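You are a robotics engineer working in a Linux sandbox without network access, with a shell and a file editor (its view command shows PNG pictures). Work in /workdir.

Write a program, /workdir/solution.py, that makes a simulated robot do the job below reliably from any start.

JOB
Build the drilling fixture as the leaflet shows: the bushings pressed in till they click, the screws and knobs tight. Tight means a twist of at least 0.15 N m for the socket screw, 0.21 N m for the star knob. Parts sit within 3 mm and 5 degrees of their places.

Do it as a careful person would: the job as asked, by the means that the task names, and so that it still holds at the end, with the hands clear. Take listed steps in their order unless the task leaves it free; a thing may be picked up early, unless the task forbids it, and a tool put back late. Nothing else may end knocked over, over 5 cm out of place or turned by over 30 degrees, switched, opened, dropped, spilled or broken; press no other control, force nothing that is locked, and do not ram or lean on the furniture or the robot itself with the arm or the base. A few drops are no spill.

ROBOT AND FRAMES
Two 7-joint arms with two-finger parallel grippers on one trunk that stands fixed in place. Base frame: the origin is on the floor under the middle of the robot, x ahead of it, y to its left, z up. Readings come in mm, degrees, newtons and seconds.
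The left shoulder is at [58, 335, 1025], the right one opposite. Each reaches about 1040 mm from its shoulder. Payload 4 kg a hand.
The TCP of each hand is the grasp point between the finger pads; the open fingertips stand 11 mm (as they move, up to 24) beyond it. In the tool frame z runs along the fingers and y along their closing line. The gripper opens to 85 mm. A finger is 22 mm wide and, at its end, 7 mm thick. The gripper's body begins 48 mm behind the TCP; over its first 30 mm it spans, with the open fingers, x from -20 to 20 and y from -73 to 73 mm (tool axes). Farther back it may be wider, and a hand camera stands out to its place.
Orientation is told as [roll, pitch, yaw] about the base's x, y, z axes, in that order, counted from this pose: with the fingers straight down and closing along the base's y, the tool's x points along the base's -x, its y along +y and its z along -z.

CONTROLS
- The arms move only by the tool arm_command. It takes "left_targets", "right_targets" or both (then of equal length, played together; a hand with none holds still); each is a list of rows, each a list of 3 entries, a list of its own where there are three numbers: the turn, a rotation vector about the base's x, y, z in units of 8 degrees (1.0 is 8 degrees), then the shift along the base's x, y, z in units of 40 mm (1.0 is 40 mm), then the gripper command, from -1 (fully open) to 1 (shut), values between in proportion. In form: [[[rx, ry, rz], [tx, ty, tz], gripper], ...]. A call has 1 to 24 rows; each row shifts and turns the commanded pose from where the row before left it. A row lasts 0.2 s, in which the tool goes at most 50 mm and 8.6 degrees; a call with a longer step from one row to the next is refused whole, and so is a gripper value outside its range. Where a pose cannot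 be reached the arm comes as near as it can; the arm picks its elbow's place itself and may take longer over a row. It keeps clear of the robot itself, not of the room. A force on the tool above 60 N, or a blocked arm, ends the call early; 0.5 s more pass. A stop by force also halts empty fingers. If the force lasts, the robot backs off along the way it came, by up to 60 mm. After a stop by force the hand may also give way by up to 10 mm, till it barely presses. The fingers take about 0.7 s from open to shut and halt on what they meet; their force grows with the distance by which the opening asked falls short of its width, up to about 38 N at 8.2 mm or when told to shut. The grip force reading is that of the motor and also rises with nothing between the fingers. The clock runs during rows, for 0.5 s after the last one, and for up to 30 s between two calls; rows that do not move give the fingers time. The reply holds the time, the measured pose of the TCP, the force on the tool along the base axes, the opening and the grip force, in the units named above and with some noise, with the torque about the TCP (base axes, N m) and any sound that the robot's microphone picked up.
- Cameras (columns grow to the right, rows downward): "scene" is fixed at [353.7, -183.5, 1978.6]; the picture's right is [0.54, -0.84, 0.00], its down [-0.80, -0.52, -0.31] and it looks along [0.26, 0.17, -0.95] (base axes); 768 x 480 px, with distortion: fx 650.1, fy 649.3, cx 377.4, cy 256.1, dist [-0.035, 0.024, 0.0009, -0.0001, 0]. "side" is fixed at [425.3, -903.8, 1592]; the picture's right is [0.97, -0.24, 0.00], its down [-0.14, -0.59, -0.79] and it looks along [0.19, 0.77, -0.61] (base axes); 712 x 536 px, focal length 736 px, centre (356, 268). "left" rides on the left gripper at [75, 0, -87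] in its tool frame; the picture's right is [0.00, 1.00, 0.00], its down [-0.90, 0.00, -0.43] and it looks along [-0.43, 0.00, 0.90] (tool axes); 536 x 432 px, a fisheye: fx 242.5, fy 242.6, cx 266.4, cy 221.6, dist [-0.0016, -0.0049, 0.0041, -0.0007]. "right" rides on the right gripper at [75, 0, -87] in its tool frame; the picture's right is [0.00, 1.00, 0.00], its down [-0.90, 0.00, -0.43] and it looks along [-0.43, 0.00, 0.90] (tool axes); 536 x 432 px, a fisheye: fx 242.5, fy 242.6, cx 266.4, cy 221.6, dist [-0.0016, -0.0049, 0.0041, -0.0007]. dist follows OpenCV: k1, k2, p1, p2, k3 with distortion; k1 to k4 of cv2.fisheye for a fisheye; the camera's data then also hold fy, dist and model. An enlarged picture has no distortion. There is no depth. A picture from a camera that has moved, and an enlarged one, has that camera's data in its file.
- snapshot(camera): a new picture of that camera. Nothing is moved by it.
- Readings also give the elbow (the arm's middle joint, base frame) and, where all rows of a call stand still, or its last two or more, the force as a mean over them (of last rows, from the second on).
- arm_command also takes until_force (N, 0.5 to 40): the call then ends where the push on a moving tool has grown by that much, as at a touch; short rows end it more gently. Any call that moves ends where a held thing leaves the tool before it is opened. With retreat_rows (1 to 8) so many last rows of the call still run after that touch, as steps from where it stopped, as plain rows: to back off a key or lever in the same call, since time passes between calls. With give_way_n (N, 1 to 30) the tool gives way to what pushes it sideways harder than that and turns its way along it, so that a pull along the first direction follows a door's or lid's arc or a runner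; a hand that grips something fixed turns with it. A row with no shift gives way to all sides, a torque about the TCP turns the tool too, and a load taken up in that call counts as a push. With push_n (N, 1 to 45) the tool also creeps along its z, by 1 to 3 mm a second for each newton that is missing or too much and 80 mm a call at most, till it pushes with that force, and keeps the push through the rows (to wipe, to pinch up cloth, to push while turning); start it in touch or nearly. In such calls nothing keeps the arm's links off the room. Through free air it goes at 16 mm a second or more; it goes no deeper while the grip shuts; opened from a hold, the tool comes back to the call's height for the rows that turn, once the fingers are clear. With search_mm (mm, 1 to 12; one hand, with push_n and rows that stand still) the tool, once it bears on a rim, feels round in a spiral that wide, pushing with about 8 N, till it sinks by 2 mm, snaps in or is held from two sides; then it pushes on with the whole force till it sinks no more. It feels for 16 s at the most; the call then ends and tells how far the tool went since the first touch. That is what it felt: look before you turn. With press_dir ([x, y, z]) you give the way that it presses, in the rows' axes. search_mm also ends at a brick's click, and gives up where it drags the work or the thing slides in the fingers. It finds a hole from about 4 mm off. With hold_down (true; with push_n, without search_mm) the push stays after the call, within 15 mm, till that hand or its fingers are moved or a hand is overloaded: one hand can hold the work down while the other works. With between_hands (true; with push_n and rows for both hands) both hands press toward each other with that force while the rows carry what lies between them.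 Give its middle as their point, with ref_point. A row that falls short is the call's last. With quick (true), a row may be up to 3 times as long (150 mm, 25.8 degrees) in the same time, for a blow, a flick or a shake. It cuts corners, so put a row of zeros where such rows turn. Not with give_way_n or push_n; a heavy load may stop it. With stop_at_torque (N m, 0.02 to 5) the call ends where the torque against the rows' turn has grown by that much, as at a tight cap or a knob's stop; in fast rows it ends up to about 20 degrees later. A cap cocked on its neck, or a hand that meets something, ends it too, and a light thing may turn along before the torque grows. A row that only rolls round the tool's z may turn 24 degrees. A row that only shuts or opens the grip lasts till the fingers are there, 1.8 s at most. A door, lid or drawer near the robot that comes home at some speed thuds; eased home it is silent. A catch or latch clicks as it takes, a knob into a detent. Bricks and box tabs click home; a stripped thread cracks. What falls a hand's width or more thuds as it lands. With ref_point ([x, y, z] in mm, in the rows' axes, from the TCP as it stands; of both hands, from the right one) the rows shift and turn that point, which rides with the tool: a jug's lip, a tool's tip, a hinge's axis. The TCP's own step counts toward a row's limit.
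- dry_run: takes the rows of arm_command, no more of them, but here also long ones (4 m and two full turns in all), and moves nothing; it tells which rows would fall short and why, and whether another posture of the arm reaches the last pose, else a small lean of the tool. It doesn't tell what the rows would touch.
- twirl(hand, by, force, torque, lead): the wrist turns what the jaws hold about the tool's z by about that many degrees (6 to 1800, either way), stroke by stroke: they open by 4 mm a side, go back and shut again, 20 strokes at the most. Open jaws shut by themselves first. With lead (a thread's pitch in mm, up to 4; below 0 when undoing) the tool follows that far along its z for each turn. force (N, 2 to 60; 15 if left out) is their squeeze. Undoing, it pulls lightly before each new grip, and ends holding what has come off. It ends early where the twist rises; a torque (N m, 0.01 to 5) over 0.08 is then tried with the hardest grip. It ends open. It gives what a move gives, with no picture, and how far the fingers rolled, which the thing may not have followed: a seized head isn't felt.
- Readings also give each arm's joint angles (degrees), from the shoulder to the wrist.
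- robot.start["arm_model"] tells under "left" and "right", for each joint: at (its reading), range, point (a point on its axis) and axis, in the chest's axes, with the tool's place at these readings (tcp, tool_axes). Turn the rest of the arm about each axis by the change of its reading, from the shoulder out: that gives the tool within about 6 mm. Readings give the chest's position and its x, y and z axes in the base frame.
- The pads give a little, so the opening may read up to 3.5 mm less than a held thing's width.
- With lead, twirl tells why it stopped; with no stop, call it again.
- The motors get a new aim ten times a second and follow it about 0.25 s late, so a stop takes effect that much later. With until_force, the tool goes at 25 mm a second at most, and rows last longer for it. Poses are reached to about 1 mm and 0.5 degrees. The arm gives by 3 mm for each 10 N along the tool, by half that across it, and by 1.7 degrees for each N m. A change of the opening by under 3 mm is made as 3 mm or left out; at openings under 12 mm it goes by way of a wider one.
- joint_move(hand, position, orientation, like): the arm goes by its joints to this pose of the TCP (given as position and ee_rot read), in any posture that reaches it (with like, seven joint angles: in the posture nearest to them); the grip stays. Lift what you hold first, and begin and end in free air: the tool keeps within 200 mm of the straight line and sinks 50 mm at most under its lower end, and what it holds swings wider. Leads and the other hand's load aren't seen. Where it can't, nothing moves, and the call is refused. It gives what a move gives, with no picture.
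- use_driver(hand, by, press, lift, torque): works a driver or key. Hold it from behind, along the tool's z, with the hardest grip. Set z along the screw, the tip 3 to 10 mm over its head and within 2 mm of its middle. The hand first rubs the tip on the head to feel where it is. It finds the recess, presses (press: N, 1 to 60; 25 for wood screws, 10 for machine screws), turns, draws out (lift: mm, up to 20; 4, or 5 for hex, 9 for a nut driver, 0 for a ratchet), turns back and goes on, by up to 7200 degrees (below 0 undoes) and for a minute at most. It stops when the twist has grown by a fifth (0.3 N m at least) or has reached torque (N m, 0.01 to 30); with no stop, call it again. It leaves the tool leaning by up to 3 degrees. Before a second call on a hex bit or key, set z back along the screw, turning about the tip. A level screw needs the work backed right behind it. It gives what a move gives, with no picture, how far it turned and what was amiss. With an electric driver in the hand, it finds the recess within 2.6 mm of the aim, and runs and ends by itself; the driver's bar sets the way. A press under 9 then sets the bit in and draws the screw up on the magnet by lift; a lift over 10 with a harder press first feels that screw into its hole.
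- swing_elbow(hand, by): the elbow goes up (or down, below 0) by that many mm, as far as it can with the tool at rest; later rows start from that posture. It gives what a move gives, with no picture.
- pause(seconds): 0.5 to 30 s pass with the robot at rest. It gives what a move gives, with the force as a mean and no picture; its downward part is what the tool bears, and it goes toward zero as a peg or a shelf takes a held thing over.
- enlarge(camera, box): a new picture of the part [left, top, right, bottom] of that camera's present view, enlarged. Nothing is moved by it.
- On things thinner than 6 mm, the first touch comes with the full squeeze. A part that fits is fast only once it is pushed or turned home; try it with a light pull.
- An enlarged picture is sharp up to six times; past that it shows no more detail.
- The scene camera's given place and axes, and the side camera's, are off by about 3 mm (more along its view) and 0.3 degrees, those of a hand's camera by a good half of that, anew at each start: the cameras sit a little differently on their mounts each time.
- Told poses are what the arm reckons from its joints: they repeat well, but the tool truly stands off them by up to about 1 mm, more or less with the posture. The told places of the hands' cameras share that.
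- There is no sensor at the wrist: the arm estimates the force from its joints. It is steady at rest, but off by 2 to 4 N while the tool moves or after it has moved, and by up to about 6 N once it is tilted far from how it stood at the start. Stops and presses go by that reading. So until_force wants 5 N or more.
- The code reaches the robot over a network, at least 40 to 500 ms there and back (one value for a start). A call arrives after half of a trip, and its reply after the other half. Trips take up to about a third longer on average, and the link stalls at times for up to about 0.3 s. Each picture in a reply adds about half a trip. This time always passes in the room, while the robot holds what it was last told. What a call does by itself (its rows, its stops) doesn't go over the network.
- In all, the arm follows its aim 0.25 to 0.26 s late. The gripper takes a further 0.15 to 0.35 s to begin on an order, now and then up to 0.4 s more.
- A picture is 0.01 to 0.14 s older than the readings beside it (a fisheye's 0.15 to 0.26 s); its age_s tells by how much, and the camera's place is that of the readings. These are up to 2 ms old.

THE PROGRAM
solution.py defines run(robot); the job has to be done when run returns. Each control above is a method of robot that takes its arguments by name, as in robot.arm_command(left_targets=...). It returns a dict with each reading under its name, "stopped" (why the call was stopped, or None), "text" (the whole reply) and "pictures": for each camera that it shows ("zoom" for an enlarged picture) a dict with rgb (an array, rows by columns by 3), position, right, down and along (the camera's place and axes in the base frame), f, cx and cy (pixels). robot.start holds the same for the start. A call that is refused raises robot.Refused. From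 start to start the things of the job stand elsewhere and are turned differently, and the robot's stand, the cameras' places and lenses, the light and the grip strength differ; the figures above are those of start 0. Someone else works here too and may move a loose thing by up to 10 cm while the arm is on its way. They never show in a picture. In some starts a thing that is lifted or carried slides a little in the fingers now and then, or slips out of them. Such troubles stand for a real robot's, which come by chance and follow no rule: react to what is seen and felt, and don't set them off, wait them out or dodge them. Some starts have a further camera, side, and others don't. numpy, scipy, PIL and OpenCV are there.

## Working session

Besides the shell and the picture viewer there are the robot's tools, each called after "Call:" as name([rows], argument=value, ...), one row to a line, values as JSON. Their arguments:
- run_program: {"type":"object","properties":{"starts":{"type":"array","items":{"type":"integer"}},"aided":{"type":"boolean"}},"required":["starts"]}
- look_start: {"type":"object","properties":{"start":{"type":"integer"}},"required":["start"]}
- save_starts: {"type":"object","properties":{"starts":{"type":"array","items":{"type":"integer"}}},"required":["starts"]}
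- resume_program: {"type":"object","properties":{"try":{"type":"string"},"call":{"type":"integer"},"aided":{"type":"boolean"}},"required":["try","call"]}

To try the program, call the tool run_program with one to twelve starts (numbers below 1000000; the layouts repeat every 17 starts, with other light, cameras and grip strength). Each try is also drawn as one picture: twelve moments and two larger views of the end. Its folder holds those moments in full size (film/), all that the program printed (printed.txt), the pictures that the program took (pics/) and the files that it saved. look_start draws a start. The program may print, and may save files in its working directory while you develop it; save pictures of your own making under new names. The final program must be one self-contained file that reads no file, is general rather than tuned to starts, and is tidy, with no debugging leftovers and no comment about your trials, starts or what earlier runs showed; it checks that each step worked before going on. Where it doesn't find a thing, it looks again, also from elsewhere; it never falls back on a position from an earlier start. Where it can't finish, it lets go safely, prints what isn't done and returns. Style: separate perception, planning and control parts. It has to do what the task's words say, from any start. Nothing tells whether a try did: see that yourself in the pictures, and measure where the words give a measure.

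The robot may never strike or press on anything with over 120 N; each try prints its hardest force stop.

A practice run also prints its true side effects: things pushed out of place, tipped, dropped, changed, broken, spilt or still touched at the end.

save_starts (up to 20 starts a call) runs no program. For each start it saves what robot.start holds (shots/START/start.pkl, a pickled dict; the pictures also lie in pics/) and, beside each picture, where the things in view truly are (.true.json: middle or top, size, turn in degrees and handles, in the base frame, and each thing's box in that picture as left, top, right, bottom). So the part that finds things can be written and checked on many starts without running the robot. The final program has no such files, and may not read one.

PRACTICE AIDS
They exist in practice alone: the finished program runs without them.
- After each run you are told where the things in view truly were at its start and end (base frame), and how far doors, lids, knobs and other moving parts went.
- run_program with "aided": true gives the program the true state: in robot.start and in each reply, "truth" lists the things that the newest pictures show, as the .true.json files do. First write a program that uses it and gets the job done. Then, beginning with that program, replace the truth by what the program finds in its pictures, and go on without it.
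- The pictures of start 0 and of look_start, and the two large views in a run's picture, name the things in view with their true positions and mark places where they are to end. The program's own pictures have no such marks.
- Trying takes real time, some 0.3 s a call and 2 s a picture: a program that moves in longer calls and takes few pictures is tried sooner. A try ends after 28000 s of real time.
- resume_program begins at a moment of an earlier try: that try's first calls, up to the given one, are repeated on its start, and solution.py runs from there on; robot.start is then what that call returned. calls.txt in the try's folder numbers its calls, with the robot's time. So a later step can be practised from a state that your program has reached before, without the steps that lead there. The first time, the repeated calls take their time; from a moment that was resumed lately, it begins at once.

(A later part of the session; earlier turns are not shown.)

```bash
cd /workdir; cat src/a_geometry.py src/b_parts.py src/d_planning.py
```

```text
"""Builds the drilling fixture: bridge, screws, bushings, fence, knobs, stop pin.

Lengths are in mm and angles in degrees. A pose is a 4 x 4 matrix in the base frame.
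The file has five parts: geometry, perception, planning, control and the job itself.
"""
import itertools
from contextlib import suppress
from dataclasses import dataclass, replace
from functools import lru_cache, partial

import cv2
import numpy as np
from scipy.optimize import least_squares
from scipy.spatial import ConvexHull, cKDTree
from scipy.spatial.transform import Rotation
from scipy.stats import qmc

# ======================================================================================
# Geometry: poses and the shapes of the parts
# ======================================================================================

EX, EY, UP = np.eye(3)


def unit(v):
    v = np.asarray(v, float)
    return v / np.maximum(np.linalg.norm(v, axis=-1, keepdims=True), 1e-12)


def length(v):
    return float(np.linalg.norm(v))


def turn(vector):
    """Rotation matrix of a rotation vector."""
    return cv2.Rodrigues(np.radians(np.asarray(vector, float)))[0]


def turn_vector(matrix):
    return Rotation.from_matrix(matrix).as_rotvec(degrees=True)


def angle_between(a, b):
    return np.degrees(np.arccos(np.clip(np.sum(unit(a) * unit(b), axis=-1), -1, 1)))


def signed_angle(a, b, axis):
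    return np.degrees(np.arctan2(np.sum(np.cross(a, b) * axis, axis=-1), np.sum(a * b, axis=-1)))


def swing(a, b):
    """The shortest rotation that takes direction a to direction b."""
    axis = np.cross(a, b)
    if length(axis) < 1e-9:
        axis = np.cross(a, EX if abs(a[0]) < 0.9 else EY)
    return turn(unit(axis) * angle_between(a, b))


def pose_of(position=(0, 0, 0), rotation=None):
    pose = np.eye(4)
    pose[:3, 3] = position
    if rotation is not None:
        pose[:3, :3] = rotation
    return pose


def inverse(pose):
    return pose_of(-pose[:3, :3].T @ pose[:3, 3], pose[:3, :3].T)


def apply(pose, points):
    return np.asarray(points, float) @ pose[:3, :3].T + pose[:3, 3]


def shifted(pose, shift):
    return pose_of(pose[:3, 3] + shift, pose[:3, :3])


def turned(pose, rotation, pivot=None):
    """The pose after a rotation, given in base axes, about a pivot (its own origin if None)."""
    pivot = pose[:3, 3] if pivot is None else pivot
    return pose_of(pivot + rotation @ (pose[:3, 3] - pivot), rotation @ pose[:3, :3])


def levelled(pose):
    return turned(pose, swing(pose[:3, 2], UP))


def pose_gap(a, b):
    """Distance and angle between two poses."""
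    return length(a[:3, 3] - b[:3, 3]), length(turn_vector(a[:3, :3] @ b[:3, :3].T))


def blend(start, goal, share):
    """The pose that lies a share of the way from one pose to another."""
    vector = turn_vector(goal[:3, :3] @ start[:3, :3].T)
    return shifted(turned(start, turn(share * vector)), share * (goal - start)[:3, 3])


def line(start, goal, pace, swing_pace=6.0):
    """Evenly spaced poses on the straight way to a goal, without the start."""
    distance, angle = pose_gap(start, goal)
    count = int(max(distance / pace, angle / swing_pace)) + 1
    return [blend(start, goal, share) for share in np.arange(1, count + 1) / count]


def ramp(value, zero, one):
    """Rises from 0 to 1 as the value goes from one bound to the other."""
    return np.clip((value - zero) / (one - zero), 0, 1)


def circle(count):
    angles = np.arange(count) * 2 * np.pi / count
    return np.stack([np.cos(angles), np.sin(angles)], axis=1)


class Solid:
    """An outline swept along z, scaled from level to level and possibly slanting toward x."""

    def __init__(self, outline, levels, at=(0, 0), tinted=True, slant=0.0):
        self.rings = np.array([np.c_[outline * scale + at + (slant * z, 0), np.full(len(outline), z)]
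                               for z, scale in levels])
        self.corners = self.rings.reshape(-1, 3)
        coarse = self.rings[:, ::max(1, len(outline) // 12)].reshape(-1, 3)
        self.planes = np.unique(ConvexHull(coarse).equations.round(5), axis=0)
        self.middle = self.corners.mean(axis=0)
        self.radius = np.linalg.norm(self.corners - self.middle, axis=1).max()
        self.bounds = self.corners.min(axis=0), self.corners.max(axis=0)
        self.tinted = tinted

    def edges(self):
        """Rows of start, end and the normals of the two faces that meet at an edge."""
        here, after = self.rings, np.roll(self.rings, -1, axis=1)
        sides = unit(np.cross(after[1:] - here[:-1], here[1:] - after[:-1]))
        cap = np.broadcast_to(UP, here[:1].shape)
        around = [here, after, np.concatenate([-cap, sides]), np.concatenate([sides, cap])]
        upward = [here[:-1], here[1:], sides, np.roll(sides, 1, axis=1)]
        return np.concatenate([np.stack(e, axis=2).reshape(-1, 4, 3) for e in (around, upward)])

    def skin(self, spacing):
        """Points all over the surface."""
        low, high = self.bounds
        grid = np.stack(np.meshgrid(*(np.linspace(a, b, int(np.ceil((b - a) / spacing)) + 1)
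                                      for a, b in zip(low, high))), axis=-1).reshape(-1, 3)
        depth = -self.distance(grid)
        return grid[(depth > -0.3 * spacing) & (depth < 0.5 * spacing)]

    def distance(self, points):
        """A lower bound of the distance of points from the solid; negative inside."""
        return (points @ self.planes[:, :3].T + self.planes[:, 3]).max(axis=-1)

    def entry(self, starts, ends, shrink=0.0):
        """How far along each segment (0 to 1) it enters the solid; inf where it misses."""
        a = starts @ self.planes[:, :3].T + self.planes[:, 3] + shrink
        b = ends @ self.planes[:, :3].T + self.planes[:, 3] + shrink
        crossing = a / np.where(np.abs(a - b) < 1e-9, 1e-9, a - b)
        enter = np.where((a > 0) & (b <= 0), crossing, 0).max(axis=-1)
        leave = np.where((a <= 0) & (b > 0), crossing, 1).min(axis=-1)
        return np.where(((a > 0) & (b > 0)).any(axis=-1) | (enter >= leave), np.inf, enter)


def box(x, y, z, tinted=True, slant=0.0):
    outline = np.array([[x[0], y[0]], [x[1], y[0]], [x[1], y[1]], [x[0], y[1]]], float)
    return Solid(outline, [(z[0], 1), (z[1], 1)], tinted=tinted, slant=slant)


def lathe(levels, at=(0, 0), tinted=True):
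    return Solid(circle(48), levels, at, tinted)


class Shape:
    """Solids and round holes (x, y, z, radius, facing up or down), with points on their edges."""

    def __init__(self, solids, holes=(), spacing=1.5):
        self.solids = solids
        self.holes = holes
        self.corners = np.concatenate([s.corners for s in solids])
        self.size, self.top = np.ptp(self.corners, axis=0), self.corners[:, 2].max()
        self.middle = self.corners.min(axis=0) + self.size / 2
        self.radius = np.linalg.norm(self.corners - self.middle, axis=1).max()
        edges = [s.edges() for s in solids]
        owner = [np.full(len(e), i) for i, e in enumerate(edges)]
        for x, y, z, radius, facing in holes:
            out = np.c_[circle(20), np.zeros(20)]
            rim, step = out * radius + (x, y, z), 0.1 * np.cross(UP, out)
            edges.append(np.stack([rim - step, rim + step, out * 0 + facing * UP, -out], axis=1))
            owner.append(np.full(len(rim), -1))
        edges, owner = np.concatenate(edges), np.concatenate(owner)
        spans = edges[:, 1] - edges[:, 0]
        counts = np.diff(np.round(np.cumsum(np.linalg.norm(spans, axis=1)) / spacing), prepend=0).astype(int)
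        counts[owner < 0] = 1
        index = np.repeat(np.arange(len(edges)), counts)
        along = np.concatenate([(np.arange(n) + 0.5) / n for n in counts if n])
        self.points = edges[index, 0] + along[:, None] * spans[index]
        self.tangents = unit(spans[index])
        self.faces = edges[index, 2:]
        self.owner = owner[index]
        self.sharp = angle_between(self.faces[:, 0], self.faces[:, 1]) > 40
        self.tinted = np.array([s.tinted for s in solids] + [True])[self.owner]

    def hides(self, points, eye, owner=None, shrink=0.15):
        """Which points (own frame) are hidden from the eye by a solid other than their own."""
        hidden = np.zeros(len(points), bool)
        rays = unit(points - eye)
        for i, solid in enumerate(self.solids):
            near = np.linalg.norm(np.cross(rays, solid.middle - eye), axis=1) < solid.radius - shrink
            if owner is not None:
                near &= owner != i
            if near.any():
                hidden[near] |= np.isfinite(solid.entry(points[near], eye, shrink))
        return hidden

    def visible_edges(self, eye):
        """Indices of the edge points seen from the eye, and which of them lie on a contour."""
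        facing = np.einsum("nfk,nk->nf", self.faces, eye - self.points) > 0
        contour = np.where(self.owner < 0, facing[:, 0], facing[:, 0] != facing[:, 1])
        index = np.flatnonzero(contour | (facing.all(axis=1) & self.sharp))
        index = index[~self.hides(self.points[index], eye, self.owner[index])]
        return index, contour[index]


@dataclass(frozen=True)
class Colour:
    """Ranges of hue (degrees) and saturation, and the least brightness."""
    hue: tuple
    saturation: tuple
    brightness: float


BLACK = Colour((-180, 180), (0, 1), 0)
PALE_WOOD = Colour((20, 100), (0.0, 0.42), 0.55)
BROWN = Colour((0, 35), (0.17, 0.7), 0.15)


@dataclass(eq=False)
class Kind:
    """What is known of a sort of thing before it is seen."""
    name: str
    shape: Shape
    colour: Colour = None
    symmetry: int = 360     # the smallest turn about its z that leaves it alike; 0 if it is round
    tilts: tuple = (0,)     # angles between its z and the vertical at which it can lie
    balance: float = 0.0    # z of its centre of mass

    @property
    def small(self):
        return self.shape.radius < 40


@dataclass(eq=False)
class Thing:
    kind: Kind
    pose: np.ndarray
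    built_in: bool = False

    @property
    def middle(self):
        return apply(self.pose, self.kind.shape.middle)


def mismatch(kind, a, b):
    """The farthest that a point of a thing moves from one pose to another."""
    return np.linalg.norm(apply(a, kind.shape.corners) - apply(b, kind.shape.corners), axis=1).max()


def through(holes, top, bottom=0):
    return [(x, y, z, r, facing) for x, y, r in holes for z, facing in ((top, 1), (bottom, -1))]


def peg(radius, height, shank_radius, shank_length, bore=0):
    """A head on a shank, with the origin under the head."""
    head = lathe([(0, radius), (height - 0.9, radius), (height, radius - 0.9)])
    shank = lathe([(-shank_length, shank_radius - 1.1), (1.1 - shank_length, shank_radius),
                   (0, shank_radius)], tinted=not bore)
    return Shape([head, shank], through([(0, 0, bore)], height, -shank_length) if bore else (), 1.0)


def bushing(name, colour, radius, bore):
    return Kind(name, peg(radius, 11, radius - 3.5, 13, bore), colour, 0, (0, 90, 74, 180), 2)


def knob_shape():
    star = circle(72) * (16.56 + 1.44 * np.cos(np.arange(72) * np.pi / 6))[:, None]
    shape = Shape([Solid(star, [(11, 0.9), (12.9, 1), (23.35, 1), (25, 0.92)]),
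                   lathe([(0, 10.3), (11, 10.3)])], [(0, 0, 0, 4, -1)], 1.0)
    shape.sharp &= shape.owner != 0
    return shape


def base_shape():
    solids = [box((-75, 75), (-120, 120), (0, 18))]
    holes = [(-56, y, 18, 4.1, 1) for y in (-45, 0, 45)]
    for side in (1, -1):
        solids += [box((-36, -4), (90 * side - 22, 90 * side + 22), (18, 40), False),
                   lathe([(40, 3), (46.8, 3), (48, 1.8)], (-14, 101 * side), False),
                   lathe([(18, 3.9), (55, 3.9), (56, 2.9)], (50, 70 * side), False)]
        holes.append((-20, 80 * side, 40, 4, 1))
    shape = Shape(solids, holes, 3.0)
    shape.sharp &= np.isin(shape.owner, (0, 1, 4))
    return shape


def board_shape():
    """The parts board with its rack, two rests and the hex key in its stand."""
    solids = [box((-170, 170), (-350, 350), (-9, 0)),
              box((-132, 128), (-220, -170), (0, 22), False),
              box((-63, -53), (160, 278), (0, 7), False),
              box((53, 63), (160, 278), (0, 7), False),
              box((20, 70), (-310, -260), (0, 50), False),
              box((42, 48), (-288, -282), (50, 100), False),
              box((7, 83), (-295, -275), (100, 120), False)]
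    rack = ((-105, 8), (-58, 9.5), (-10, 6.5), (32, 4.5), (70, 4.5), (108, 4.5))
    return Shape(solids, [(x, -195, 22, r, 1) for x, r in rack], 5.0)


BENCH = Kind("bench", Shape([box((-230, 450), (-700, 650), (-40, 0))], spacing=500))
BOARD = Kind("parts board", board_shape(), BROWN)
LEAFLET = Kind("leaflet", Shape([box((0, 3), (-210, 210), (2, 264), slant=0.53)], spacing=6),
               Colour((-180, 180), (0, 0.25), 0.35))
BASE = Kind("base", base_shape(), PALE_WOOD)
BRIDGE = Kind("bridge", Shape([box((-16, 16), (-112, 112), (0, 14))], through(
    [(6, 101, 3.05), (0, 80, 4.3), (0, 38, 6.05), (0, 0, 7.55), (0, -38, 9.05), (0, -80, 4.3),
     (6, -101, 3.05)], 14), 3.0), Colour((186, 228), (0.3, 1), 0.25), balance=7)
FENCE = Kind("fence", Shape([box((-14, 14), (-120, 120), (0, 22))],
                            through([(0, 70, 4.5), (0, -70, 4.5)], 22), 3.0), BROWN, 180, balance=11)
SCREW = Kind("socket screw", peg(6.5, 8, 4, 25.5), BLACK, 0, (83, 180), -5)
PIN = Kind("stop pin", peg(7, 18, 4, 13), Colour((32, 58), (0.5, 1), 0.2), 0, (0, 90, 180), 6)
KNOB = Kind("star knob", knob_shape(), Colour((11, 35), (0.6, 1), 0.42), 60, (0, 90, 65, 180), 15)
RED = bushing("red bushing", Colour((-15, 10), (0.52, 1), 0.4), 9.5, 3)
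YELLOW = bushing("yellow bushing", Colour((44, 64), (0.45, 1), 0.45), 11, 4)
GREEN = bushing("green bushing", Colour((105, 160), (0.3, 1), 0.18), 12.5, 5)
BARS = BRIDGE, FENCE
PARTS = {BRIDGE: 1, FENCE: 1, KNOB: 2, GREEN: 1, RED: 1, YELLOW: 1, PIN: 1, SCREW: 2}


@dataclass(eq=False)
class Seat:
    """Where a part belongs on the base, and three heights of the part over that place."""
    name: str
    kind: Kind
    place: tuple
    entry: float        # it begins to go into its hole or onto its pins
    release: float      # the fingers let go
    rest: float = 0.0   # it may stay this high until it is pressed or turned home

    def pose(self, base, height=0.0):
        return base @ pose_of(self.place + height * UP)


BRIDGE_SEAT = Seat("bridge", BRIDGE, (-20, 0, 40), 8, 0.6)
SCREW_SEATS = [Seat("left screw", SCREW, (-20, 80, 54), 25.5, 9.5, 8),
               Seat("right screw", SCREW, (-20, -80, 54), 25.5, 9.5, 8)]
BUSHING_SEATS = [Seat(kind.name, kind, (-20, y, 54), 13, 5, 6) for kind, y in ((RED, 38), (YELLOW, 0), (GREEN, -38))]
FENCE_SEAT = Seat("fence", FENCE, (50, 0, 18), 38, 0.8)
KNOB_SEATS = [Seat("left knob", KNOB, (50, 70, 40), 16, 8.5, 8),
              Seat("right knob", KNOB, (50, -70, 40), 16, 8.5, 8)]
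PIN_SEAT = Seat("stop pin", PIN, (-56, -45, 18), 13, 5, 6)
SEATS = [BRIDGE_SEAT, *SCREW_SEATS, *BUSHING_SEATS, FENCE_SEAT, *KNOB_SEATS, PIN_SEAT]
< truncated lines 359-743 >
...w - np.ptp(extent(off_pad < -1.5), axis=0)), 2)
        costs = (1 + (slants / 18) ** 2 + wedge + 0.7 * margin + (asides / 20) ** 2) * (0.8 + (high - low) / 60)
        for i in np.flatnonzero((high - low > 7) & (slants < 28) & (wedge < 1.1)):
            width = high[i] - low[i]
            tool = pose_of(middle + rotation @ (asides[i], centres[i], depths[i] - tip_reach(width)), rotation)
            found.append((costs[i] + strain, Grasp(inverse(pose) @ tool, width, openings[i], costs[i], False)))
    return sorted(found, key=lambda entry: entry[0])


def crowding(tool, grasp, world):
    """The cost of what stands around the fingers in a grasp and on the way down to it."""
    if any(hand_room(tool, gap, world, 1, grasp.caution) < 0.7 for gap in (grasp.opening, grasp.width)):
        return np.inf
    around = min(hand_room(shifted(tool, lift * UP), grasp.opening, world, 5, grasp.caution) for lift in (4, 25, HOVER))
    return np.inf if around < 0.7 else 2.5 * float(ramp(around, 4.5, 0.7)) ** 2


def roomy_rough_grasps(thing, world, arms, count=12):
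    """The best rough grasps that have room; failing those, higher ones and ones with little room to spare."""
    kept = []
    for clearance, caution in ((1, 1), (3, 1), (1.5, 0.15), (3.5, 0.15)):
        for cost, grasp in rough_grasps(thing.kind, thing.pose, arms, clearance)[:12000]:
            if len(kept) == count and cost > kept[-1][0]:
                break
            grasp.caution = caution
            cost += crowding(thing.pose @ grasp.tool, grasp, world)
            if np.isfinite(cost):
                kept = sorted(kept + [(cost, grasp)], key=lambda entry: entry[0])[:count]
        if len(kept) > 2:
            break
    return [grasp for _, grasp in kept]


class Station:
    """A pose of a part, and the ways in which each arm can have each grasp on the part there."""

    def __init__(self, kind, pose, grasps, world, fitting=False, tried=()):
        self.grasps, self.world, self.fitting, self.tried = grasps, world, fitting, tried
        self.watched = fitting and kind.small       # the other hand needs a free view from its side
        step = 15 if kind.symmetry == 0 or self.watched else kind.symmetry
        self.likes = np.array([pose @ pose_of(rotation=turn(spin * UP)) for spin in range(0, 360, step)])
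        self.floor = apply(pose, kind.shape.corners)[:, 2].min()
        self.tables, self.known = {}, {}

    def strains(self, arm):
        """The arm's strain for each grasp and each of the part's like poses; what was tried in vain costs more."""
        if arm not in self.tables:
            tools = self.likes @ np.array([grasp.tool for grasp in self.grasps])[:, None]
            lowest = tools[..., 2, 3] + 23 * tools[..., 2, 2] - 11 * np.abs(tools[..., 2, :2]).sum(axis=-1)
            usable = (tools[..., 2, 2] < -0.5) & (lowest > self.floor - 3)
            usable &= np.array([[grasp.exact or not self.fitting] for grasp in self.grasps])
            tools = tools[usable]
            repeats = sum((np.linalg.norm((tools - tool)[:, :3], axis=1) < (0.3, 0.3, 0.3, 40)).all(axis=1)
                          for tool in self.tried)
            screening = self.watched * ramp(arm.side * tools[:, 1, 2], 0.2, 0.7)
            self.tables[arm] = np.full(usable.shape, np.inf)
            self.tables[arm][usable] = (arm.strain(tools, HOVER) + 2 * np.abs(tools[:, 2, 1]) + 0.6 * repeats
                                        + 5 * screening)
        return self.tables[arm]

    def access(self, arm, index):
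        """The cost and the tool pose of the best way to have a grasp here."""
        if (arm, index) not in self.known:
            grasp, strains = self.grasps[index], self.strains(arm)[index]
            best = np.inf, None
            for like in np.argsort(strains)[:10]:
                if strains[like] >= best[0] - 0.2:
                    break
                tool = self.likes[like] @ grasp.tool
                best = min(best, (strains[like] + crowding(tool, grasp, self.world), tool), key=lambda way: way[0])
            self.known[arm, index] = best
        return self.known[arm, index]


@dataclass
class Transfer:
    """One pick and one put."""
    cost: float = np.inf
    arm: Arm = None
    grasp: Grasp = None
    pick: np.ndarray = None
    put: np.ndarray = None
    fitting: bool = False


def transfer_bounds(arm, source, target):
    return (source.strains(arm).min(axis=1) + target.strains(arm).min(axis=1)
            + [grasp.cost for grasp in source.grasps])


def best_transfer(arms, source, target, limit=np.inf):
    options = sorted((bound, index, arm.name, arm) for arm in arms
                     for index, bound in enumerate(transfer_bounds(arm, source, target)) if bound < limit)
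    best = Transfer()
    for bound, index, _, arm in options:
        if bound >= best.cost:
            break
        first, second = (target, source) if target.fitting else (source, target)
        if np.isfinite(first.access(arm, index)[0]):
            cost = source.grasps[index].cost + first.access(arm, index)[0] + second.access(arm, index)[0]
            if cost < best.cost:
                best = Transfer(cost, arm, source.grasps[index], source.access(arm, index)[1],
                                target.access(arm, index)[1], target.fitting)
    return best


def resting_places(kind, world, arms):
    """Poses in which a part could be laid down, a few handy spots for each way of lying.

    Small parts go on the board; long ones also on its two rests or on the bench beside it."""

    def grid(x, y, z, step=10):
        axes = np.arange(x[0], x[1] + 1, step), np.arange(y[0], y[1] + 1, step), z
        return apply(world.the(BOARD).pose, np.stack(np.meshgrid(*axes), axis=-1).reshape(-1, 3))

    ground = grid((-280, 280), (-460, 620), 0, 6)
    heights = world.height_under(ground)
    keel = np.outer([0] if kind.small else np.linspace(-112, 112, 17), EY)
    areas = [grid((-125, 125), (-305, 305), 0), grid((-20, 20), (190, 250), 7), grid((-100, 130), (390, 470), -9)]
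    for spots in areas[:1] if kind.small else areas:
        taken = cKDTree(ground[heights > spots[0, 2] + 2, :2])
        far = np.array([np.linalg.norm((spots - arm.shoulder)[:, :2], axis=1) for arm in arms])
        costs = np.abs(np.r_[far, far.max(axis=0, keepdims=True)] - 600)
        for tilt, yaw in itertools.product(kind.tilts, (90, 270) if spots is areas[1] else range(0, 360, 30)):
            if tilt % 180 == 0 and yaw >= max(kind.symmetry, 1):
                continue
            rotation = turn(yaw * UP) @ turn(tilt * EX)
            spare = taken.query((spots[:, None] + keel @ rotation.T)[..., :2])[0].min(axis=1) - (44 if kind.small else 33)
            free = np.flatnonzero(spare > 0)
            for spot in {free[(cost - 2 * np.minimum(spare, 20))[free].argmin()] for cost in costs if len(free)}:
                yield world.settle(kind, pose_of(spots[spot] - rotation @ kind.shape.middle, rotation))


def release_poses(thing, rest):
    """Poses in which to let go of a part that is to come to a rest; a bar on its side is tipped past its balance."""
    poses = [rest]
    if thing.kind in BARS and thing.pose[2, 2] < 0.8:
        edge = thing.kind.shape.size[0] / 2 * EX
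        poses += [turned(rest, turn(side * 40 * rest[:3, 1]), apply(rest, side * edge)) for side in (1, -1)]
    return [shifted(pose, 2 * UP) for pose in poses]


def plan_transfer(thing, seat, world, arms, keep_free=(), tried=()):
    """The next transfer toward a seat: straight there, or to a place from which that goes better.

    Without a seat the part is only moved off the things in keep_free. tried holds tool poses to be shunned."""
    kind, world = thing.kind, world.without(thing)
    crowded = World(world.things + list(keep_free))
    if kind.symmetry == 0 and abs(thing.pose[2, 2]) < 0.95:
        level = unit(np.cross(UP, thing.pose[:3, 2]))
        thing.pose = pose_of(thing.pose[:3, 3], np.c_[level, np.cross(thing.pose[:3, 2], level), thing.pose[:3, 2]])
    grasps = grasps_of(kind)
    source = Station(kind, thing.pose, grasps, world, tried=tried)
    goal = None if seat is None else Station(kind, seat, grasps, world, True, tried)
    best = Transfer() if seat is None else best_transfer(arms, source, goal)
    detour, least = 2.5, best.cost
    if least < detour + 1.5:
        return best
    lifts = grasps + roomy_rough_grasps(thing, world, arms)
    source = Station(kind, thing.pose, lifts, world, tried=tried)

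    def bound(a, b):
        return 0 if b is None else min(transfer_bounds(arm, a, b).min() for arm in arms)

    stops = []
    for pose in resting_places(kind, crowded, arms):
        departure = Station(kind, pose, grasps, crowded)
        dead_end = 20 - 5 * pose[2, 2] + (3 - 3 * pose[1, 1]) * (kind.symmetry == 360)
        for arrival in (Station(kind, release, lifts, crowded) for release in release_poses(thing, pose)):
            stops.append((bound(source, arrival) + min(bound(departure, goal), dead_end), arrival, departure, dead_end))
    for rank, (estimate, arrival, departure, dead_end) in enumerate(sorted(stops, key=lambda stop: stop[0])):
        if detour + estimate >= least or (rank > 12 and least < 16):
            break
        first = best_transfer(arms, source, arrival, least - detour)
        if detour + first.cost < least:
            onward = 0 if goal is None else min(best_transfer(arms, departure, goal).cost, dead_end)
            if detour + first.cost + onward < least:
                best, least = first, detour + first.cost + onward
    return best


def plan_put_aside(arm, thing, grasp, origin, world):
    """The tool pose at which a held part can be laid on free board or back at its origin, or None."""
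    world = world.without(thing)
    for drop in (2, 7, 14):
        stations = [Station(thing.kind, shifted(pose, drop * UP), [grasp], world)
                    for pose in [origin, *resting_places(thing.kind, world, [arm])]]
        cost, tool = min((s.access(arm, 0) for s in stations), key=lambda way: way[0], default=(np.inf, None))
        if np.isfinite(cost):
            return tool
    return None


def upright_like(pose, seat, kind):
    """The pose in a seat that takes the least turning of a part."""
    if kind.small:
        return pose_of(seat[:3, 3], swing(pose[:3, 2], seat[:3, 2]) @ pose[:3, :3])
    likes = [seat @ pose_of(rotation=turn(spin * UP)) for spin in range(0, 360, kind.symmetry)]
    return min(likes, key=lambda like: pose_gap(like, pose)[1])


def plan_work_place(world, arms):
    """The nearest pose of the base at which an upright hand reaches every seat with ease."""
    base, board = world.the(BASE).pose, World([world.the(BOARD)])
    plate = BASE.shape.points[BASE.shape.owner == 0] * (1, 1, 0) + 5 * UP

    def cost(shift):
        pose = shifted(base, shift)
        span = max(min(length((seat.pose(pose)[:3, 3] - arm.shoulder)[:2]) for arm in arms) for seat in SEATS)
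        overhang = max(-135 - apply(inverse(board.things[0].pose), pose[:3, 3])[0], 0)
        cramped = 4 - room(apply(pose, plate), board, 0, 4)
        return length(shift) + abs(shift[1]) + 10 * max(span - 692, 0) + 300 * (cramped + overhang)

    return shifted(base, min(((x, y, 0) for x in range(0, -200, -5) for y in range(-30, 31, 10)), key=cost))


def free_run(points, way, world, farthest):
    """How far some points of a lying part can be slid one way."""
    return next((far for far in range(8, farthest, 4) if room(points + 3 * UP + far * way, world) < -1), farthest)


def useful_pushes(thing, world):
    """(Point, shift) of pushes that may bring a part to where the fingers get at it, the most promising first.

    A bar is pushed across, at its middle or else at an end; failing that along, so that an end comes free."""
    others, points = world.without(thing), apply(thing.pose, thing.kind.shape.points)
    if thing.kind.small:
        pushes = [(aside * np.cross(UP, way), way, 112 if way[0] < -0.9 else 52, 24)
                  for way in sorted(np.c_[circle(12), np.zeros(12)], key=lambda way: way[0]) for aside in (0, 5, -5)]
    else:
        across = sorted((unit(np.cross(thing.pose[:3, 1], side * UP)) for side in (1, -1)), key=lambda way: way[0])
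        along = sorted((np.cross(way, UP) for way in across), key=lambda way: way[0] - free_run(points, way, others, 90))
        ends = [side * (thing.kind.shape.size[1] / 2 - 9) * thing.pose[:3, 1] for side in (1, -1)]
        pushes = ([(0 * UP, way, 124 if way[0] < -0.3 else 48, 24) for way in across]
                  + [(end, way, 60, 16) for way in across for end in ends] + [(0 * UP, way, 76, 8) for way in along])
    for offset, way, farthest, spare in pushes:
        moving = points if thing.kind.small else points[(points - thing.middle) @ offset >= 0]
        run = free_run(moving, way, others, farthest) - spare
        if run > 4 + 0.1 * length(offset) and apply(inverse(world.the(BOARD).pose), thing.middle + run * way)[0] > -165:
            yield thing.middle + offset, run * way


def plan_push(thing, point, shift, world, arms):
    """The arm and the first and last pose of shut fingers that push a thing in line with a point, or None."""
    way, others, tips = unit(shift), world.without(thing), feelers(0)[0][feelers(0)[0][:, 2] > 0]
    floor = point[2] - min(thing.kind.shape.size[2], np.ptp(apply(thing.pose, thing.kind.shape.corners)[:, 2])) / 2
    heading = np.degrees(np.arctan2(way[1], way[0]))
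    leans = [UP] + [bearing(heading + aside, slope) for aside in range(0, 360, 15) for slope in range(5, 56, 5)]
    options = np.array([pose_of(point + tip_reach(0) * lean, swing(UP, lean) @ turn((heading + yaw) * UP) @ FINGERS_DOWN)
                        for lean in leans for yaw in range(0, 360, 90)])
    strains = np.array([arm.strain(options, HOVER) for arm in arms]) + np.abs(options[:, :3, 2] @ np.cross(UP, way))
    for _, which, index in sorted((strains[a, i], a, i) for a, i in np.argwhere(np.isfinite(strains))):
        start = shifted(options[index], (floor + 3.5 - apply(options[index], tips)[:, 2].min()) * UP)
        while (spare := hand_room(start, 0, World([thing]), 5)) < 4.5:
            start = shifted(start, (spare - 5) * way)
        path = np.array([start] + line(start, shifted(start, shift + 5 * way), 8))
        rooms = (hand_room(shifted(pose, lift * UP), 0, others, 3, 0.15) for pose in path for lift in (0, 25, HOVER))
        if np.isfinite(arms[which].strain(path, HOVER)).all() and all(spare > 1.5 for spare in rooms):
            return arms[which], path[0], path[-1]
    return None


def plan_slide(bridge, change, world, arms):
    """The grasp on the mounted bridge by which the base is moved."""
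    grasps, around = grasps_of(BRIDGE), world.without(bridge)
    return best_transfer(arms, Station(BRIDGE, bridge.pose, grasps, around),
                         Station(BRIDGE, change @ bridge.pose, grasps, World([world.the(BOARD)])))
```

```bash
cd /workdir; sed -n 135,257p src/b_parts.py; sed -n 1,270p src/d_planning.py
```

```text
              Seat("right knob", KNOB, (50, -70, 40), 16, 8.5, 8)]
PIN_SEAT = Seat("stop pin", PIN, (-56, -45, 18), 13, 5, 6)
SEATS = [BRIDGE_SEAT, *SCREW_SEATS, *BUSHING_SEATS, FENCE_SEAT, *KNOB_SEATS, PIN_SEAT]


@dataclass
class Thread:
    """How the fingers take a screw or a knob to turn it, and the twist in N m at which it is tight."""
    width: float
    depth: float
    tight: float
    pitch: float = 1.25


THREADS = {SCREW: Thread(13, 6.3, 0.15), KNOB: Thread(31.1, 11, 0.21)}


def tip_reach(gap):
    """How far the fingertips stand beyond the TCP at an opening."""
    return float(np.interp(gap, [0, 13, 25, 40, 60, 85], [23.6, 24.2, 23.7, 22.4, 18.8, 11]))


@lru_cache(maxsize=None)
def gripper(gap):
    """The hand in its tool frame at an opening in whole mm; the fingers' solids come first."""
    tip, half = tip_reach(gap), gap / 2

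    def pair(x, y, z):
        return [box((-x, x), sorted(side * np.array(y)), z) for side in (1, -1)]

    return Kind("hand", Shape(pair(11, (half, half + 7), (tip - 38, tip))
                              + pair(7.5, (half, half + 13.5), (tip - 45, tip - 7))
                              + pair(14, (half, half + 33), (tip - 60, tip - 41))
                              + [box((-20, 20), (-73, 73), (-85, -48)),
                                 Solid(circle(12), [(-350, 50), (-85, 44)]),
                                 box((-52, -30), (-17, 17), (-120, -85)),
                                 box((30, 102), (-24, 24), (-130, -95)),
                                 box((85, 102), (-24, 24), (-95, -78))], spacing=50))


class World:
    """The things whose places are known."""

    def __init__(self, things=()):
        self.things = list(things)

    def add(self, kind, pose):
        self.things.append(Thing(kind, pose))
        return self.things[-1]

    def forget(self, thing):
        self.things = [t for t in self.things if t is not thing]

    def loose(self, kind):
        return [t for t in self.things if t.kind is kind and not t.built_in]

    def the(self, kind):
        return next(t for t in self.things if t.kind is kind)

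    def without(self, *things):
        return World(t for t in self.things if t not in things)

    def move(self, carrier, pose):
        """Takes note of a new place of a thing and of all that rides on it."""
        shape, into = carrier.kind.shape, inverse(carrier.pose)
        for thing in self.things:
            over = (np.abs(apply(into, thing.middle) - shape.middle) < shape.size / 2)[:2].all()
            if thing is carrier or (over and thing.kind in (BASE, *PARTS)):
                thing.pose = pose @ into @ thing.pose

    def cast(self, starts, ends):
        """How far along each segment (0 to 1, or inf) a thing is met, and that thing's index."""
        starts = np.broadcast_to(starts, ends.shape)
        nearest, met = np.full(len(ends), np.inf), np.full(len(ends), -1)
        for index, thing in enumerate(self.things):
            a, b = apply(inverse(thing.pose), starts), apply(inverse(thing.pose), ends)
            rays = unit(b - a)
            for solid in thing.kind.shape.solids:
                near = np.flatnonzero(np.linalg.norm(np.cross(rays, solid.middle - a), axis=1) < solid.radius)
                entry = solid.entry(a[near], b[near])
                closer = entry < nearest[near]
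                nearest[near[closer]], met[near[closer]] = entry[closer], index
        return nearest, met

    def height_under(self, points):
        """The height of the topmost surface at each point's x and y."""
        level = self.the(BENCH).pose[2, 3]
        ends = np.c_[points[:, :2], np.full(len(points), level)]
        return level + 90 * (1 - np.minimum(self.cast(ends + 90 * UP, ends)[0], 1))

    def hole_under(self, point):
        """The height of the topmost hole right under or over a point, if there is one."""
        rims = [apply(t.pose, hole[:3]) for t in self.things if not t.kind.small
                for hole in t.kind.shape.holes]
        return max((rim[2] for rim in rims if length((rim - point)[:2]) < 9), default=None)

    def settle(self, kind, pose):
        """The pose after the thing has sunk onto what is under it and tipped lengthwise to rest."""
        shape, centre = kind.shape, apply(pose, kind.balance * UP)
        upright = pose[2, 2] > 0.9
        rim = self.hole_under(pose[:3, 3]) if kind.small and upright else None
        if rim is not None:
            return shifted(pose, (rim - pose[2, 3]) * UP)
        along = unit(pose[:3, 2 if kind.small and abs(pose[2, 2]) <= 0.9 else 1] * (1, 1, 0))
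        offsets = apply(pose, shape.points) - centre
        ahead, above = offsets @ along, offsets[:, 2]
        stations = np.linspace(ahead.min() + 2, ahead.max() - 2, 49)
        keels = [centre + stations[:, None] * along + aside * np.cross(along, UP)
                 for aside in ((0,) if kind.small else (-12, 0, 12))]
        ground = np.max([self.height_under(keel) for keel in keels], axis=0)
        ground[ground > np.median(ground) + 17] = np.median(ground)
        ground = np.interp(ahead, stations, ground)

        def height(tip):
            return (ground - above * np.cos(np.radians(tip)) - ahead * np.sin(np.radians(tip))).max()

        tip = 0.0
        for step in (0.5, -0.5):
            while abs(tip) < 35 and height(tip + step) < height(tip):
                tip += step
        return shifted(turned(pose, turn(np.cross(along, UP) * tip), centre), (height(tip) - centre[2]) * UP)


# ======================================================================================
# Planning: reach, room, grasps, routes and viewpoints
# ======================================================================================

FINGERS_DOWN = np.diag([-1.0, 1.0, -1.0])
CAMERA_IN_TOOL = np.array([75, 0, -87.5])
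HOVER = 45      # height over a grasp from which the hand goes straight down
SHAKY = 2.5     # cost of a pinch from which on a small part is rather pushed to a better spot


class Arm:
    """Kinematics of one arm with its elbow held up. Poses may come stacked."""
    UPPER, FORE, HAND, REACH = 421.0, 314.4, 309.5, 724.0

    def __init__(self, name, chest):
        self.name = name
        self.side = 1 if name == "left" else -1
        self.shoulder = np.asarray(chest) + (60, 330 * self.side, 0)
        self.rest = self.aimed(self.shoulder + (260, 270 * self.side, 55), -UP, 0)

    def wrist(self, poses):
        return poses[..., :3, 3] - self.HAND * poses[..., :3, 2]

    def elbow(self, poses, outward=0.27):
        reach = self.wrist(poses) - self.shoulder
        span = np.minimum(np.linalg.norm(reach, axis=-1, keepdims=True), self.REACH + 10)
        ahead = unit(reach)
        up = unit(UP - ahead * ahead[..., 2:])
        along = (self.UPPER ** 2 - self.FORE ** 2 + span ** 2) / (2 * span)
        out = np.sqrt(np.maximum(self.UPPER ** 2 - along ** 2, 1))
        return self.shoulder + along * ahead + out * unit(up + outward * self.side * np.cross(up, ahead))

    def joints(self, poses):
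        elbow, z, s = self.elbow(poses), poses[..., :3, 2], self.side
        upper, fore = unit(elbow - self.shoulder), unit(self.wrist(poses) - elbow)
        second, fourth, sixth = unit(np.cross(UP, upper)), unit(np.cross(upper, fore)), unit(np.cross(fore, z))
        return np.stack([-s * np.degrees(np.arctan2(upper[..., 1], upper[..., 0])), angle_between(UP, upper),
                         s * signed_angle(second, fourth, upper), angle_between(upper, fore),
                         s * signed_angle(fourth, sixth, fore), angle_between(fore, z),
                         s * signed_angle(sixth, -poses[..., :3, 1], z)], axis=-1)

    def untwisted(self, position, z):
        """The tool's x at which the last joint is about in the middle of its range."""
        outward = unit((position - self.HAND * z - self.shoulder) * (1, 1, 0))
        return outward - (z - UP) * np.sum(outward * z, axis=-1, keepdims=True) / np.maximum(1 - z[..., 2:], 1e-6)

    def twist(self, poses):
        z = poses[..., :3, 2]
        return signed_angle(self.untwisted(poses[..., :3, 3], z), poses[..., :3, 0], z)

    def aimed(self, position, z, twist):
        x = turn(z * twist) @ self.untwisted(position, z)
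        return pose_of(position, np.c_[x, np.cross(z, x), z])

    def strain(self, poses, lift=0):
        """How awkward poses are, also when raised by lift; inf where the arm cannot take them."""
        wrist = self.wrist(poses) - self.shoulder
        span = np.maximum(np.linalg.norm(wrist, axis=-1), np.linalg.norm(wrist + lift * UP, axis=-1))
        lean, twist = angle_between(poses[..., :3, 2], -UP), np.abs(self.twist(poses))
        joints = np.abs(self.joints(poses))
        droop = joints[..., 5] * np.cos(np.radians(joints[..., 4]))     # near 0 the wrist may flip over
        inward = -self.side * wrist[..., 1]
        possible = ((span < self.REACH) & (wrist[..., 0] > 190) & (inward < 480) & (lean < 62) & (twist < 140)
                    & (droop > 8) & (joints[..., 5] < 108) & (joints[..., 6] < 155) & (joints[..., 3] < 135))
        cost = ((lean / 45) ** 2 + (twist / 150) ** 2 + ramp(span, 690, 750) + 1.5 * ramp(inward, 280, 480)
                + ramp(droop, 25, 0) + ramp(joints[..., 5], 90, 120) + ramp(joints[..., 6], 115, 165))
        return np.where(possible, cost, np.inf)

    def within_reach(self, pose):
        """The pose, leaned toward the shoulder as far as the arm needs it."""
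        for _ in range(40):
            toward = self.shoulder - self.wrist(pose)
            if length(toward) <= self.REACH + 2:
                break
            pose = turned(pose, turn(0.7 * unit(np.cross(toward, pose[:3, 2]))))
        return pose

    def skeleton(self, pose, elbow=None):
        """Points along the arm, all of which lies within some 55 mm of them; an unknown elbow may swing out."""
        wrist = self.wrist(pose)
        elbows = [self.elbow(pose, outward) for outward in (0, 1.2)] if elbow is None else [elbow]
        links = [np.linspace(end, elbow, 8) for elbow in elbows for end in (self.shoulder, wrist)]
        hand = apply(pose, [(0, 0, -30), (0, 25, -60), (0, -25, -60), (55, 0, -100)])
        return np.concatenate([*links, np.linspace(wrist, hand[0], 7), hand])


@lru_cache(maxsize=None)
def feelers(gap):
    """Points all over the hand, and the extra room that each wants."""
    solids = gripper(gap).shape.solids
    rules = [(2.5, 0)] * 2 + [(4, 0.5)] * 2 + [(8, 3)] * 2 + [(14, 9)] * (len(solids) - 6)
    clouds = [solid.skin(spacing) for solid, (spacing, _) in zip(solids, rules)]
    return np.concatenate(clouds), np.repeat([extra for _, extra in rules], [len(c) for c in clouds])


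def room(points, world, extra=0.0, enough=30.0):
    """The least distance of points from the things of the world, up to a distance that is enough."""
    extra = np.broadcast_to(extra, len(points))
    least = enough
    for thing in world.things:
        shape, margin = thing.kind.shape, max(least, 0) + extra.max()
        near = ((points - thing.middle) ** 2).sum(axis=1) < (shape.radius + margin) ** 2
        local, wanted = apply(inverse(thing.pose), points[near]), extra[near]
        for solid in shape.solids if len(local) else ():
            close = np.flatnonzero(local[:, 2] < solid.bounds[1][2] + margin)
            close = close[((local[close] > solid.bounds[0] - margin)
                           & (local[close] < solid.bounds[1] + margin)).all(axis=1)]
            if len(close):
                least = min(least, (solid.distance(local[close]) - wanted[close]).min())
    return least


def hand_room(pose, gap, world, enough=30.0, caution=1.0):
    points, extra = feelers(round(gap))
    return room(apply(pose, points), world, caution * extra, enough)


def arm_room(arm, pose, other):
    """The room between an arm and the skeleton of the other one."""
    return np.linalg.norm(arm.skeleton(pose)[:, None] - other, axis=2).min() - 125


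def plan_route(arm, start, goal, gap, load, world, other):
    """A path up, across and down that goes no higher than need be, or None; load is points in the tool frame."""
    wanted = 12.0 if len(load) else 25.0

    def room_at(pose):
        around_load = room(apply(pose, load), world, 0, wanted) if len(load) else wanted
        return min(hand_room(pose, gap, world, wanted), around_load, arm_room(arm, pose, other))

    def leg(a, b):
        twists = arm.twist(a), arm.twist(b)
        bend = turn_vector(swing(a[:3, 2], b[:3, 2]))
        count = int(max(pose_gap(a, b)[0] / 24, (length(bend) + abs(twists[1] - twists[0])) / 7)) + 1
        poses = [arm.within_reach(arm.aimed(a[:3, 3] + t * (b - a)[:3, 3], turn(t * bend) @ a[:3, 2],
                                            np.interp(t, (0, 1), twists)))
                 for t in np.arange(1, count) / count]
        return [pose for p, q in zip([a] + poses, poses + [b]) for pose in line(p, q, 45, 8.3)]

    needed = min(room_at(start), room_at(goal)) - 1
    best, most = None, -np.inf
    for rise in (None, 0, 15, 30, 50, 75, 100, 130, 170, 220):
        corners = [start, goal]
        if rise is not None:
            top = max(start[2, 3], goal[2, 3]) + rise
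            corners[1:1] = [arm.within_reach(shifted(p, (top - p[2, 3]) * UP)) for p in corners if p[2, 3] < top - 1]
        path = [pose for a, b in zip(corners, corners[1:]) for pose in leg(a, b) + [b]][:-1]
        if arm.joints(np.array(path))[:, 5].max() > 113:
            continue
        least = min(room_at(pose) for pose in path)
        if least >= needed:
            return path
        if least > most:
            best, most = path, least
    return best if most > min(4, needed - 4) else None


def bearing(azimuth, slope):
    """The direction that lies so many degrees off the vertical, toward an azimuth."""
    return turn(azimuth * UP) @ turn(slope * EY) @ UP


def share_hidden(points, direction, screens):
    return np.isfinite(screens.cast(points, points + 190 * direction)[0]).mean()


def viewpoints(arm, start, target, radius, dislike, world, other, screens=(), twists=range(-120, 121, 30)):
    """Distinct tool poses from which the hand camera sees a ball around a target, the best first.

    dislike(direction) is the cost of looking from that direction; screens may hide the target."""
    directions = [bearing(azimuth, slope) for slope in (15, 30, 45, 60, 70) for azimuth in range(0, 360, 20)]
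    sights = [unit((-0.2, aside, 1)) for aside in ((0, 0.5, -0.5) if radius < 60 else (0,))]
    poses, costs = [], []
    for direction in sorted(directions, key=dislike)[:45]:
        marks = target + 12 * direction + np.r_[np.eye(3), -np.eye(3)] * 4
        cost = dislike(direction) + 6 * share_hidden(marks, direction, World(screens))
        for twist, sight in itertools.product(twists, sights):
            rotation = arm.aimed(target, -UP, twist)[:3, :3]
            rotation = swing(rotation @ sight, -direction) @ rotation
            for further in (0, 50, 110):
                eye = target + (175 + 0.8 * radius + further) * direction
                poses.append(pose_of(eye - rotation @ CAMERA_IN_TOOL, rotation))
                costs.append(cost + further / 100 + 0.3 * abs(sight[1]))
    poses = np.array(poses)
    costs = costs + 0.4 * arm.strain(poses) + np.abs(arm.twist(poses) - arm.twist(start)) / 250
    offered = []
    for margin, count in ((70, 250), (25, len(poses))):
        for pose in poses[np.argsort(costs)[:min(count, np.isfinite(costs).sum())]]:
            if (all(length(arm.wrist(pose) - wrist) > 90 for wrist in offered)
                    and arm_room(arm, pose, other) > margin and hand_room(pose, 85, world) > 25):
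                offered.append(arm.wrist(pose))
                yield pose


@dataclass(eq=False)
class Grasp:
    tool: np.ndarray        # the tool's pose in the part's frame
    width: float
    opening: float
    cost: float
    exact: bool = True      # whether the part can be fitted from this grasp
    caution: float = 1.0    # the share of the hand's usual extra room that is kept


@lru_cache(maxsize=None)
def grasps_of(kind):
    """The grasps in which the pads lie square to a part; the hand may lean about their closing line."""
    across, _, height = kind.shape.size

    def grasp(point, rotation, width, aside, depth, cost):
        rotation = rotation @ FINGERS_DOWN
        tool = pose_of(point - rotation @ (aside, 0, tip_reach(width) - depth), rotation)
        return Grasp(tool, width, width + 9, cost)

    leans = range(-170, 181, 10)
    if kind in BARS:
        from_above = [(0, across, depth) for depth in (4, 2, 0, -2)]
        from_aside = [(roll, height, depth - across / 2) for roll in (90, -90) for depth in (12, 8)]
        return [grasp((0, along, height / 2), turn(roll * EY) @ turn(lean * EX) @ turn(side * UP), width, 0, depth,
                      (along / 45) ** 2 + abs(depth - 4) / 5 + abs(lean) / 60)
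                for lean in range(-40, 41, 10) for side in (90, -90)
                for along in (0, 20, -20, 45, -45) for roll, width, depth in from_above + from_aside]
    if kind is KNOB:
        return [grasp(18 * UP, turn(spin * UP) @ turn(lean * EY), width, 0, depth, cost + abs(depth - 7) / 5)
                for lean in leans for spin, width, cost in ((0, 31.1, 0), (30, 36, 1)) for depth in (7, 4)]
    head = kind.shape.solids[0].bounds[1][2] / 2 * UP
    return [grasp(head, turn(lean * EY), across, aside, depth, (aside / 12) ** 2 + ((5.5 - depth) / 4) ** 2)
            for lean in leans for aside in (0, 4, -4, 7, -7) for depth in (5.2, 3.8, 2.8, 1.5)]


def rough_grasps(kind, pose, arms, clearance):
    """Pinches of a part askew, which serve only to get it out of an awkward spot; the best come first.

    The fingertips stay by a clearance above the part's lowest point."""
    middle = apply(pose, kind.shape.middle)
    surface = kind.shape.points if kind.small else kind.shape.solids[0].skin(2.5)
    points = apply(pose, surface[np.abs(surface[:, 1]) < 36]) - middle
    heading = np.degrees(np.arctan2(pose[1, 1], pose[0, 1]))
    yaws = np.arange(0, 360, 6) if kind.small else (heading, heading + 180)
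    tools = np.array([pose_of(middle, turn(yaw * UP) @ turn(roll * EX) @ turn(lean * EY) @ FINGERS_DOWN)
                      for yaw in yaws for roll in range(-24, 25, 8 if kind.small else 3)
                      for lean in range(-48, 49, 8)])
    if kind in BARS:
        tools = tools[np.abs(tools[:, :3, 1] @ pose[:3, :3]).max(axis=1) > 0.945]
    strains = np.min([arm.strain(tools, HOVER) for arm in arms], axis=0)
    asides = np.arange(-21, 21.1, 1.5)
    found = []
    for rotation, strain in zip(tools[np.isfinite(strains), :3, :3], strains[np.isfinite(strains)]):
        local, up = points @ rotation, rotation[2]

        def extent(among, y=local[:, 1]):
            return np.where(among, y, 99).min(axis=1), np.where(among, y, -99).max(axis=1)

        beside = np.abs(local[:, 0] - asides[:, None]) - 11
        low, high = extent(beside < 2.5 + 4 * abs(up[0]))
        centres, openings = (low + high) / 2, high - low + 5
        depths = (points[:, 2].min() + clearance - asides * up[0] - centres * up[1]
                  + 11 * abs(up[0]) + (openings / 2 + 7) * abs(up[1])) / up[2]
        off_pad = np.maximum(beside, local[:, 2] - depths[:, None])
        low, high = extent(off_pad < 0)
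        touches = [(off_pad < 0) & (np.abs(local[:, 1] - y[:, None]) < 0.3) for y in (low, high)]
        first, second = (touch @ local / np.maximum(touch.sum(axis=1, keepdims=True), 1) for touch in touches)
        slants = angle_between(second - first, EY)
        wedge = np.ptp(extent(off_pad < 1.5), axis=0) - (high - low)
        margin = np.minimum(np.abs(high - low - np.ptp(extent(off_pad < -1.5), axis=0)), 2)
        costs = (1 + (slants / 18) ** 2 + wedge + 0.7 * margin + (asides / 20) ** 2) * (0.8 + (high - low) / 60)
        for i in np.flatnonzero((high - low > 7) & (slants < 28) & (wedge < 1.1)):
            width = high[i] - low[i]
            tool = pose_of(middle + rotation @ (asides[i], centres[i], depths[i] - tip_reach(width)), rotation)
            found.append((costs[i] + strain, Grasp(inverse(pose) @ tool, width, openings[i], costs[i], False)))
```

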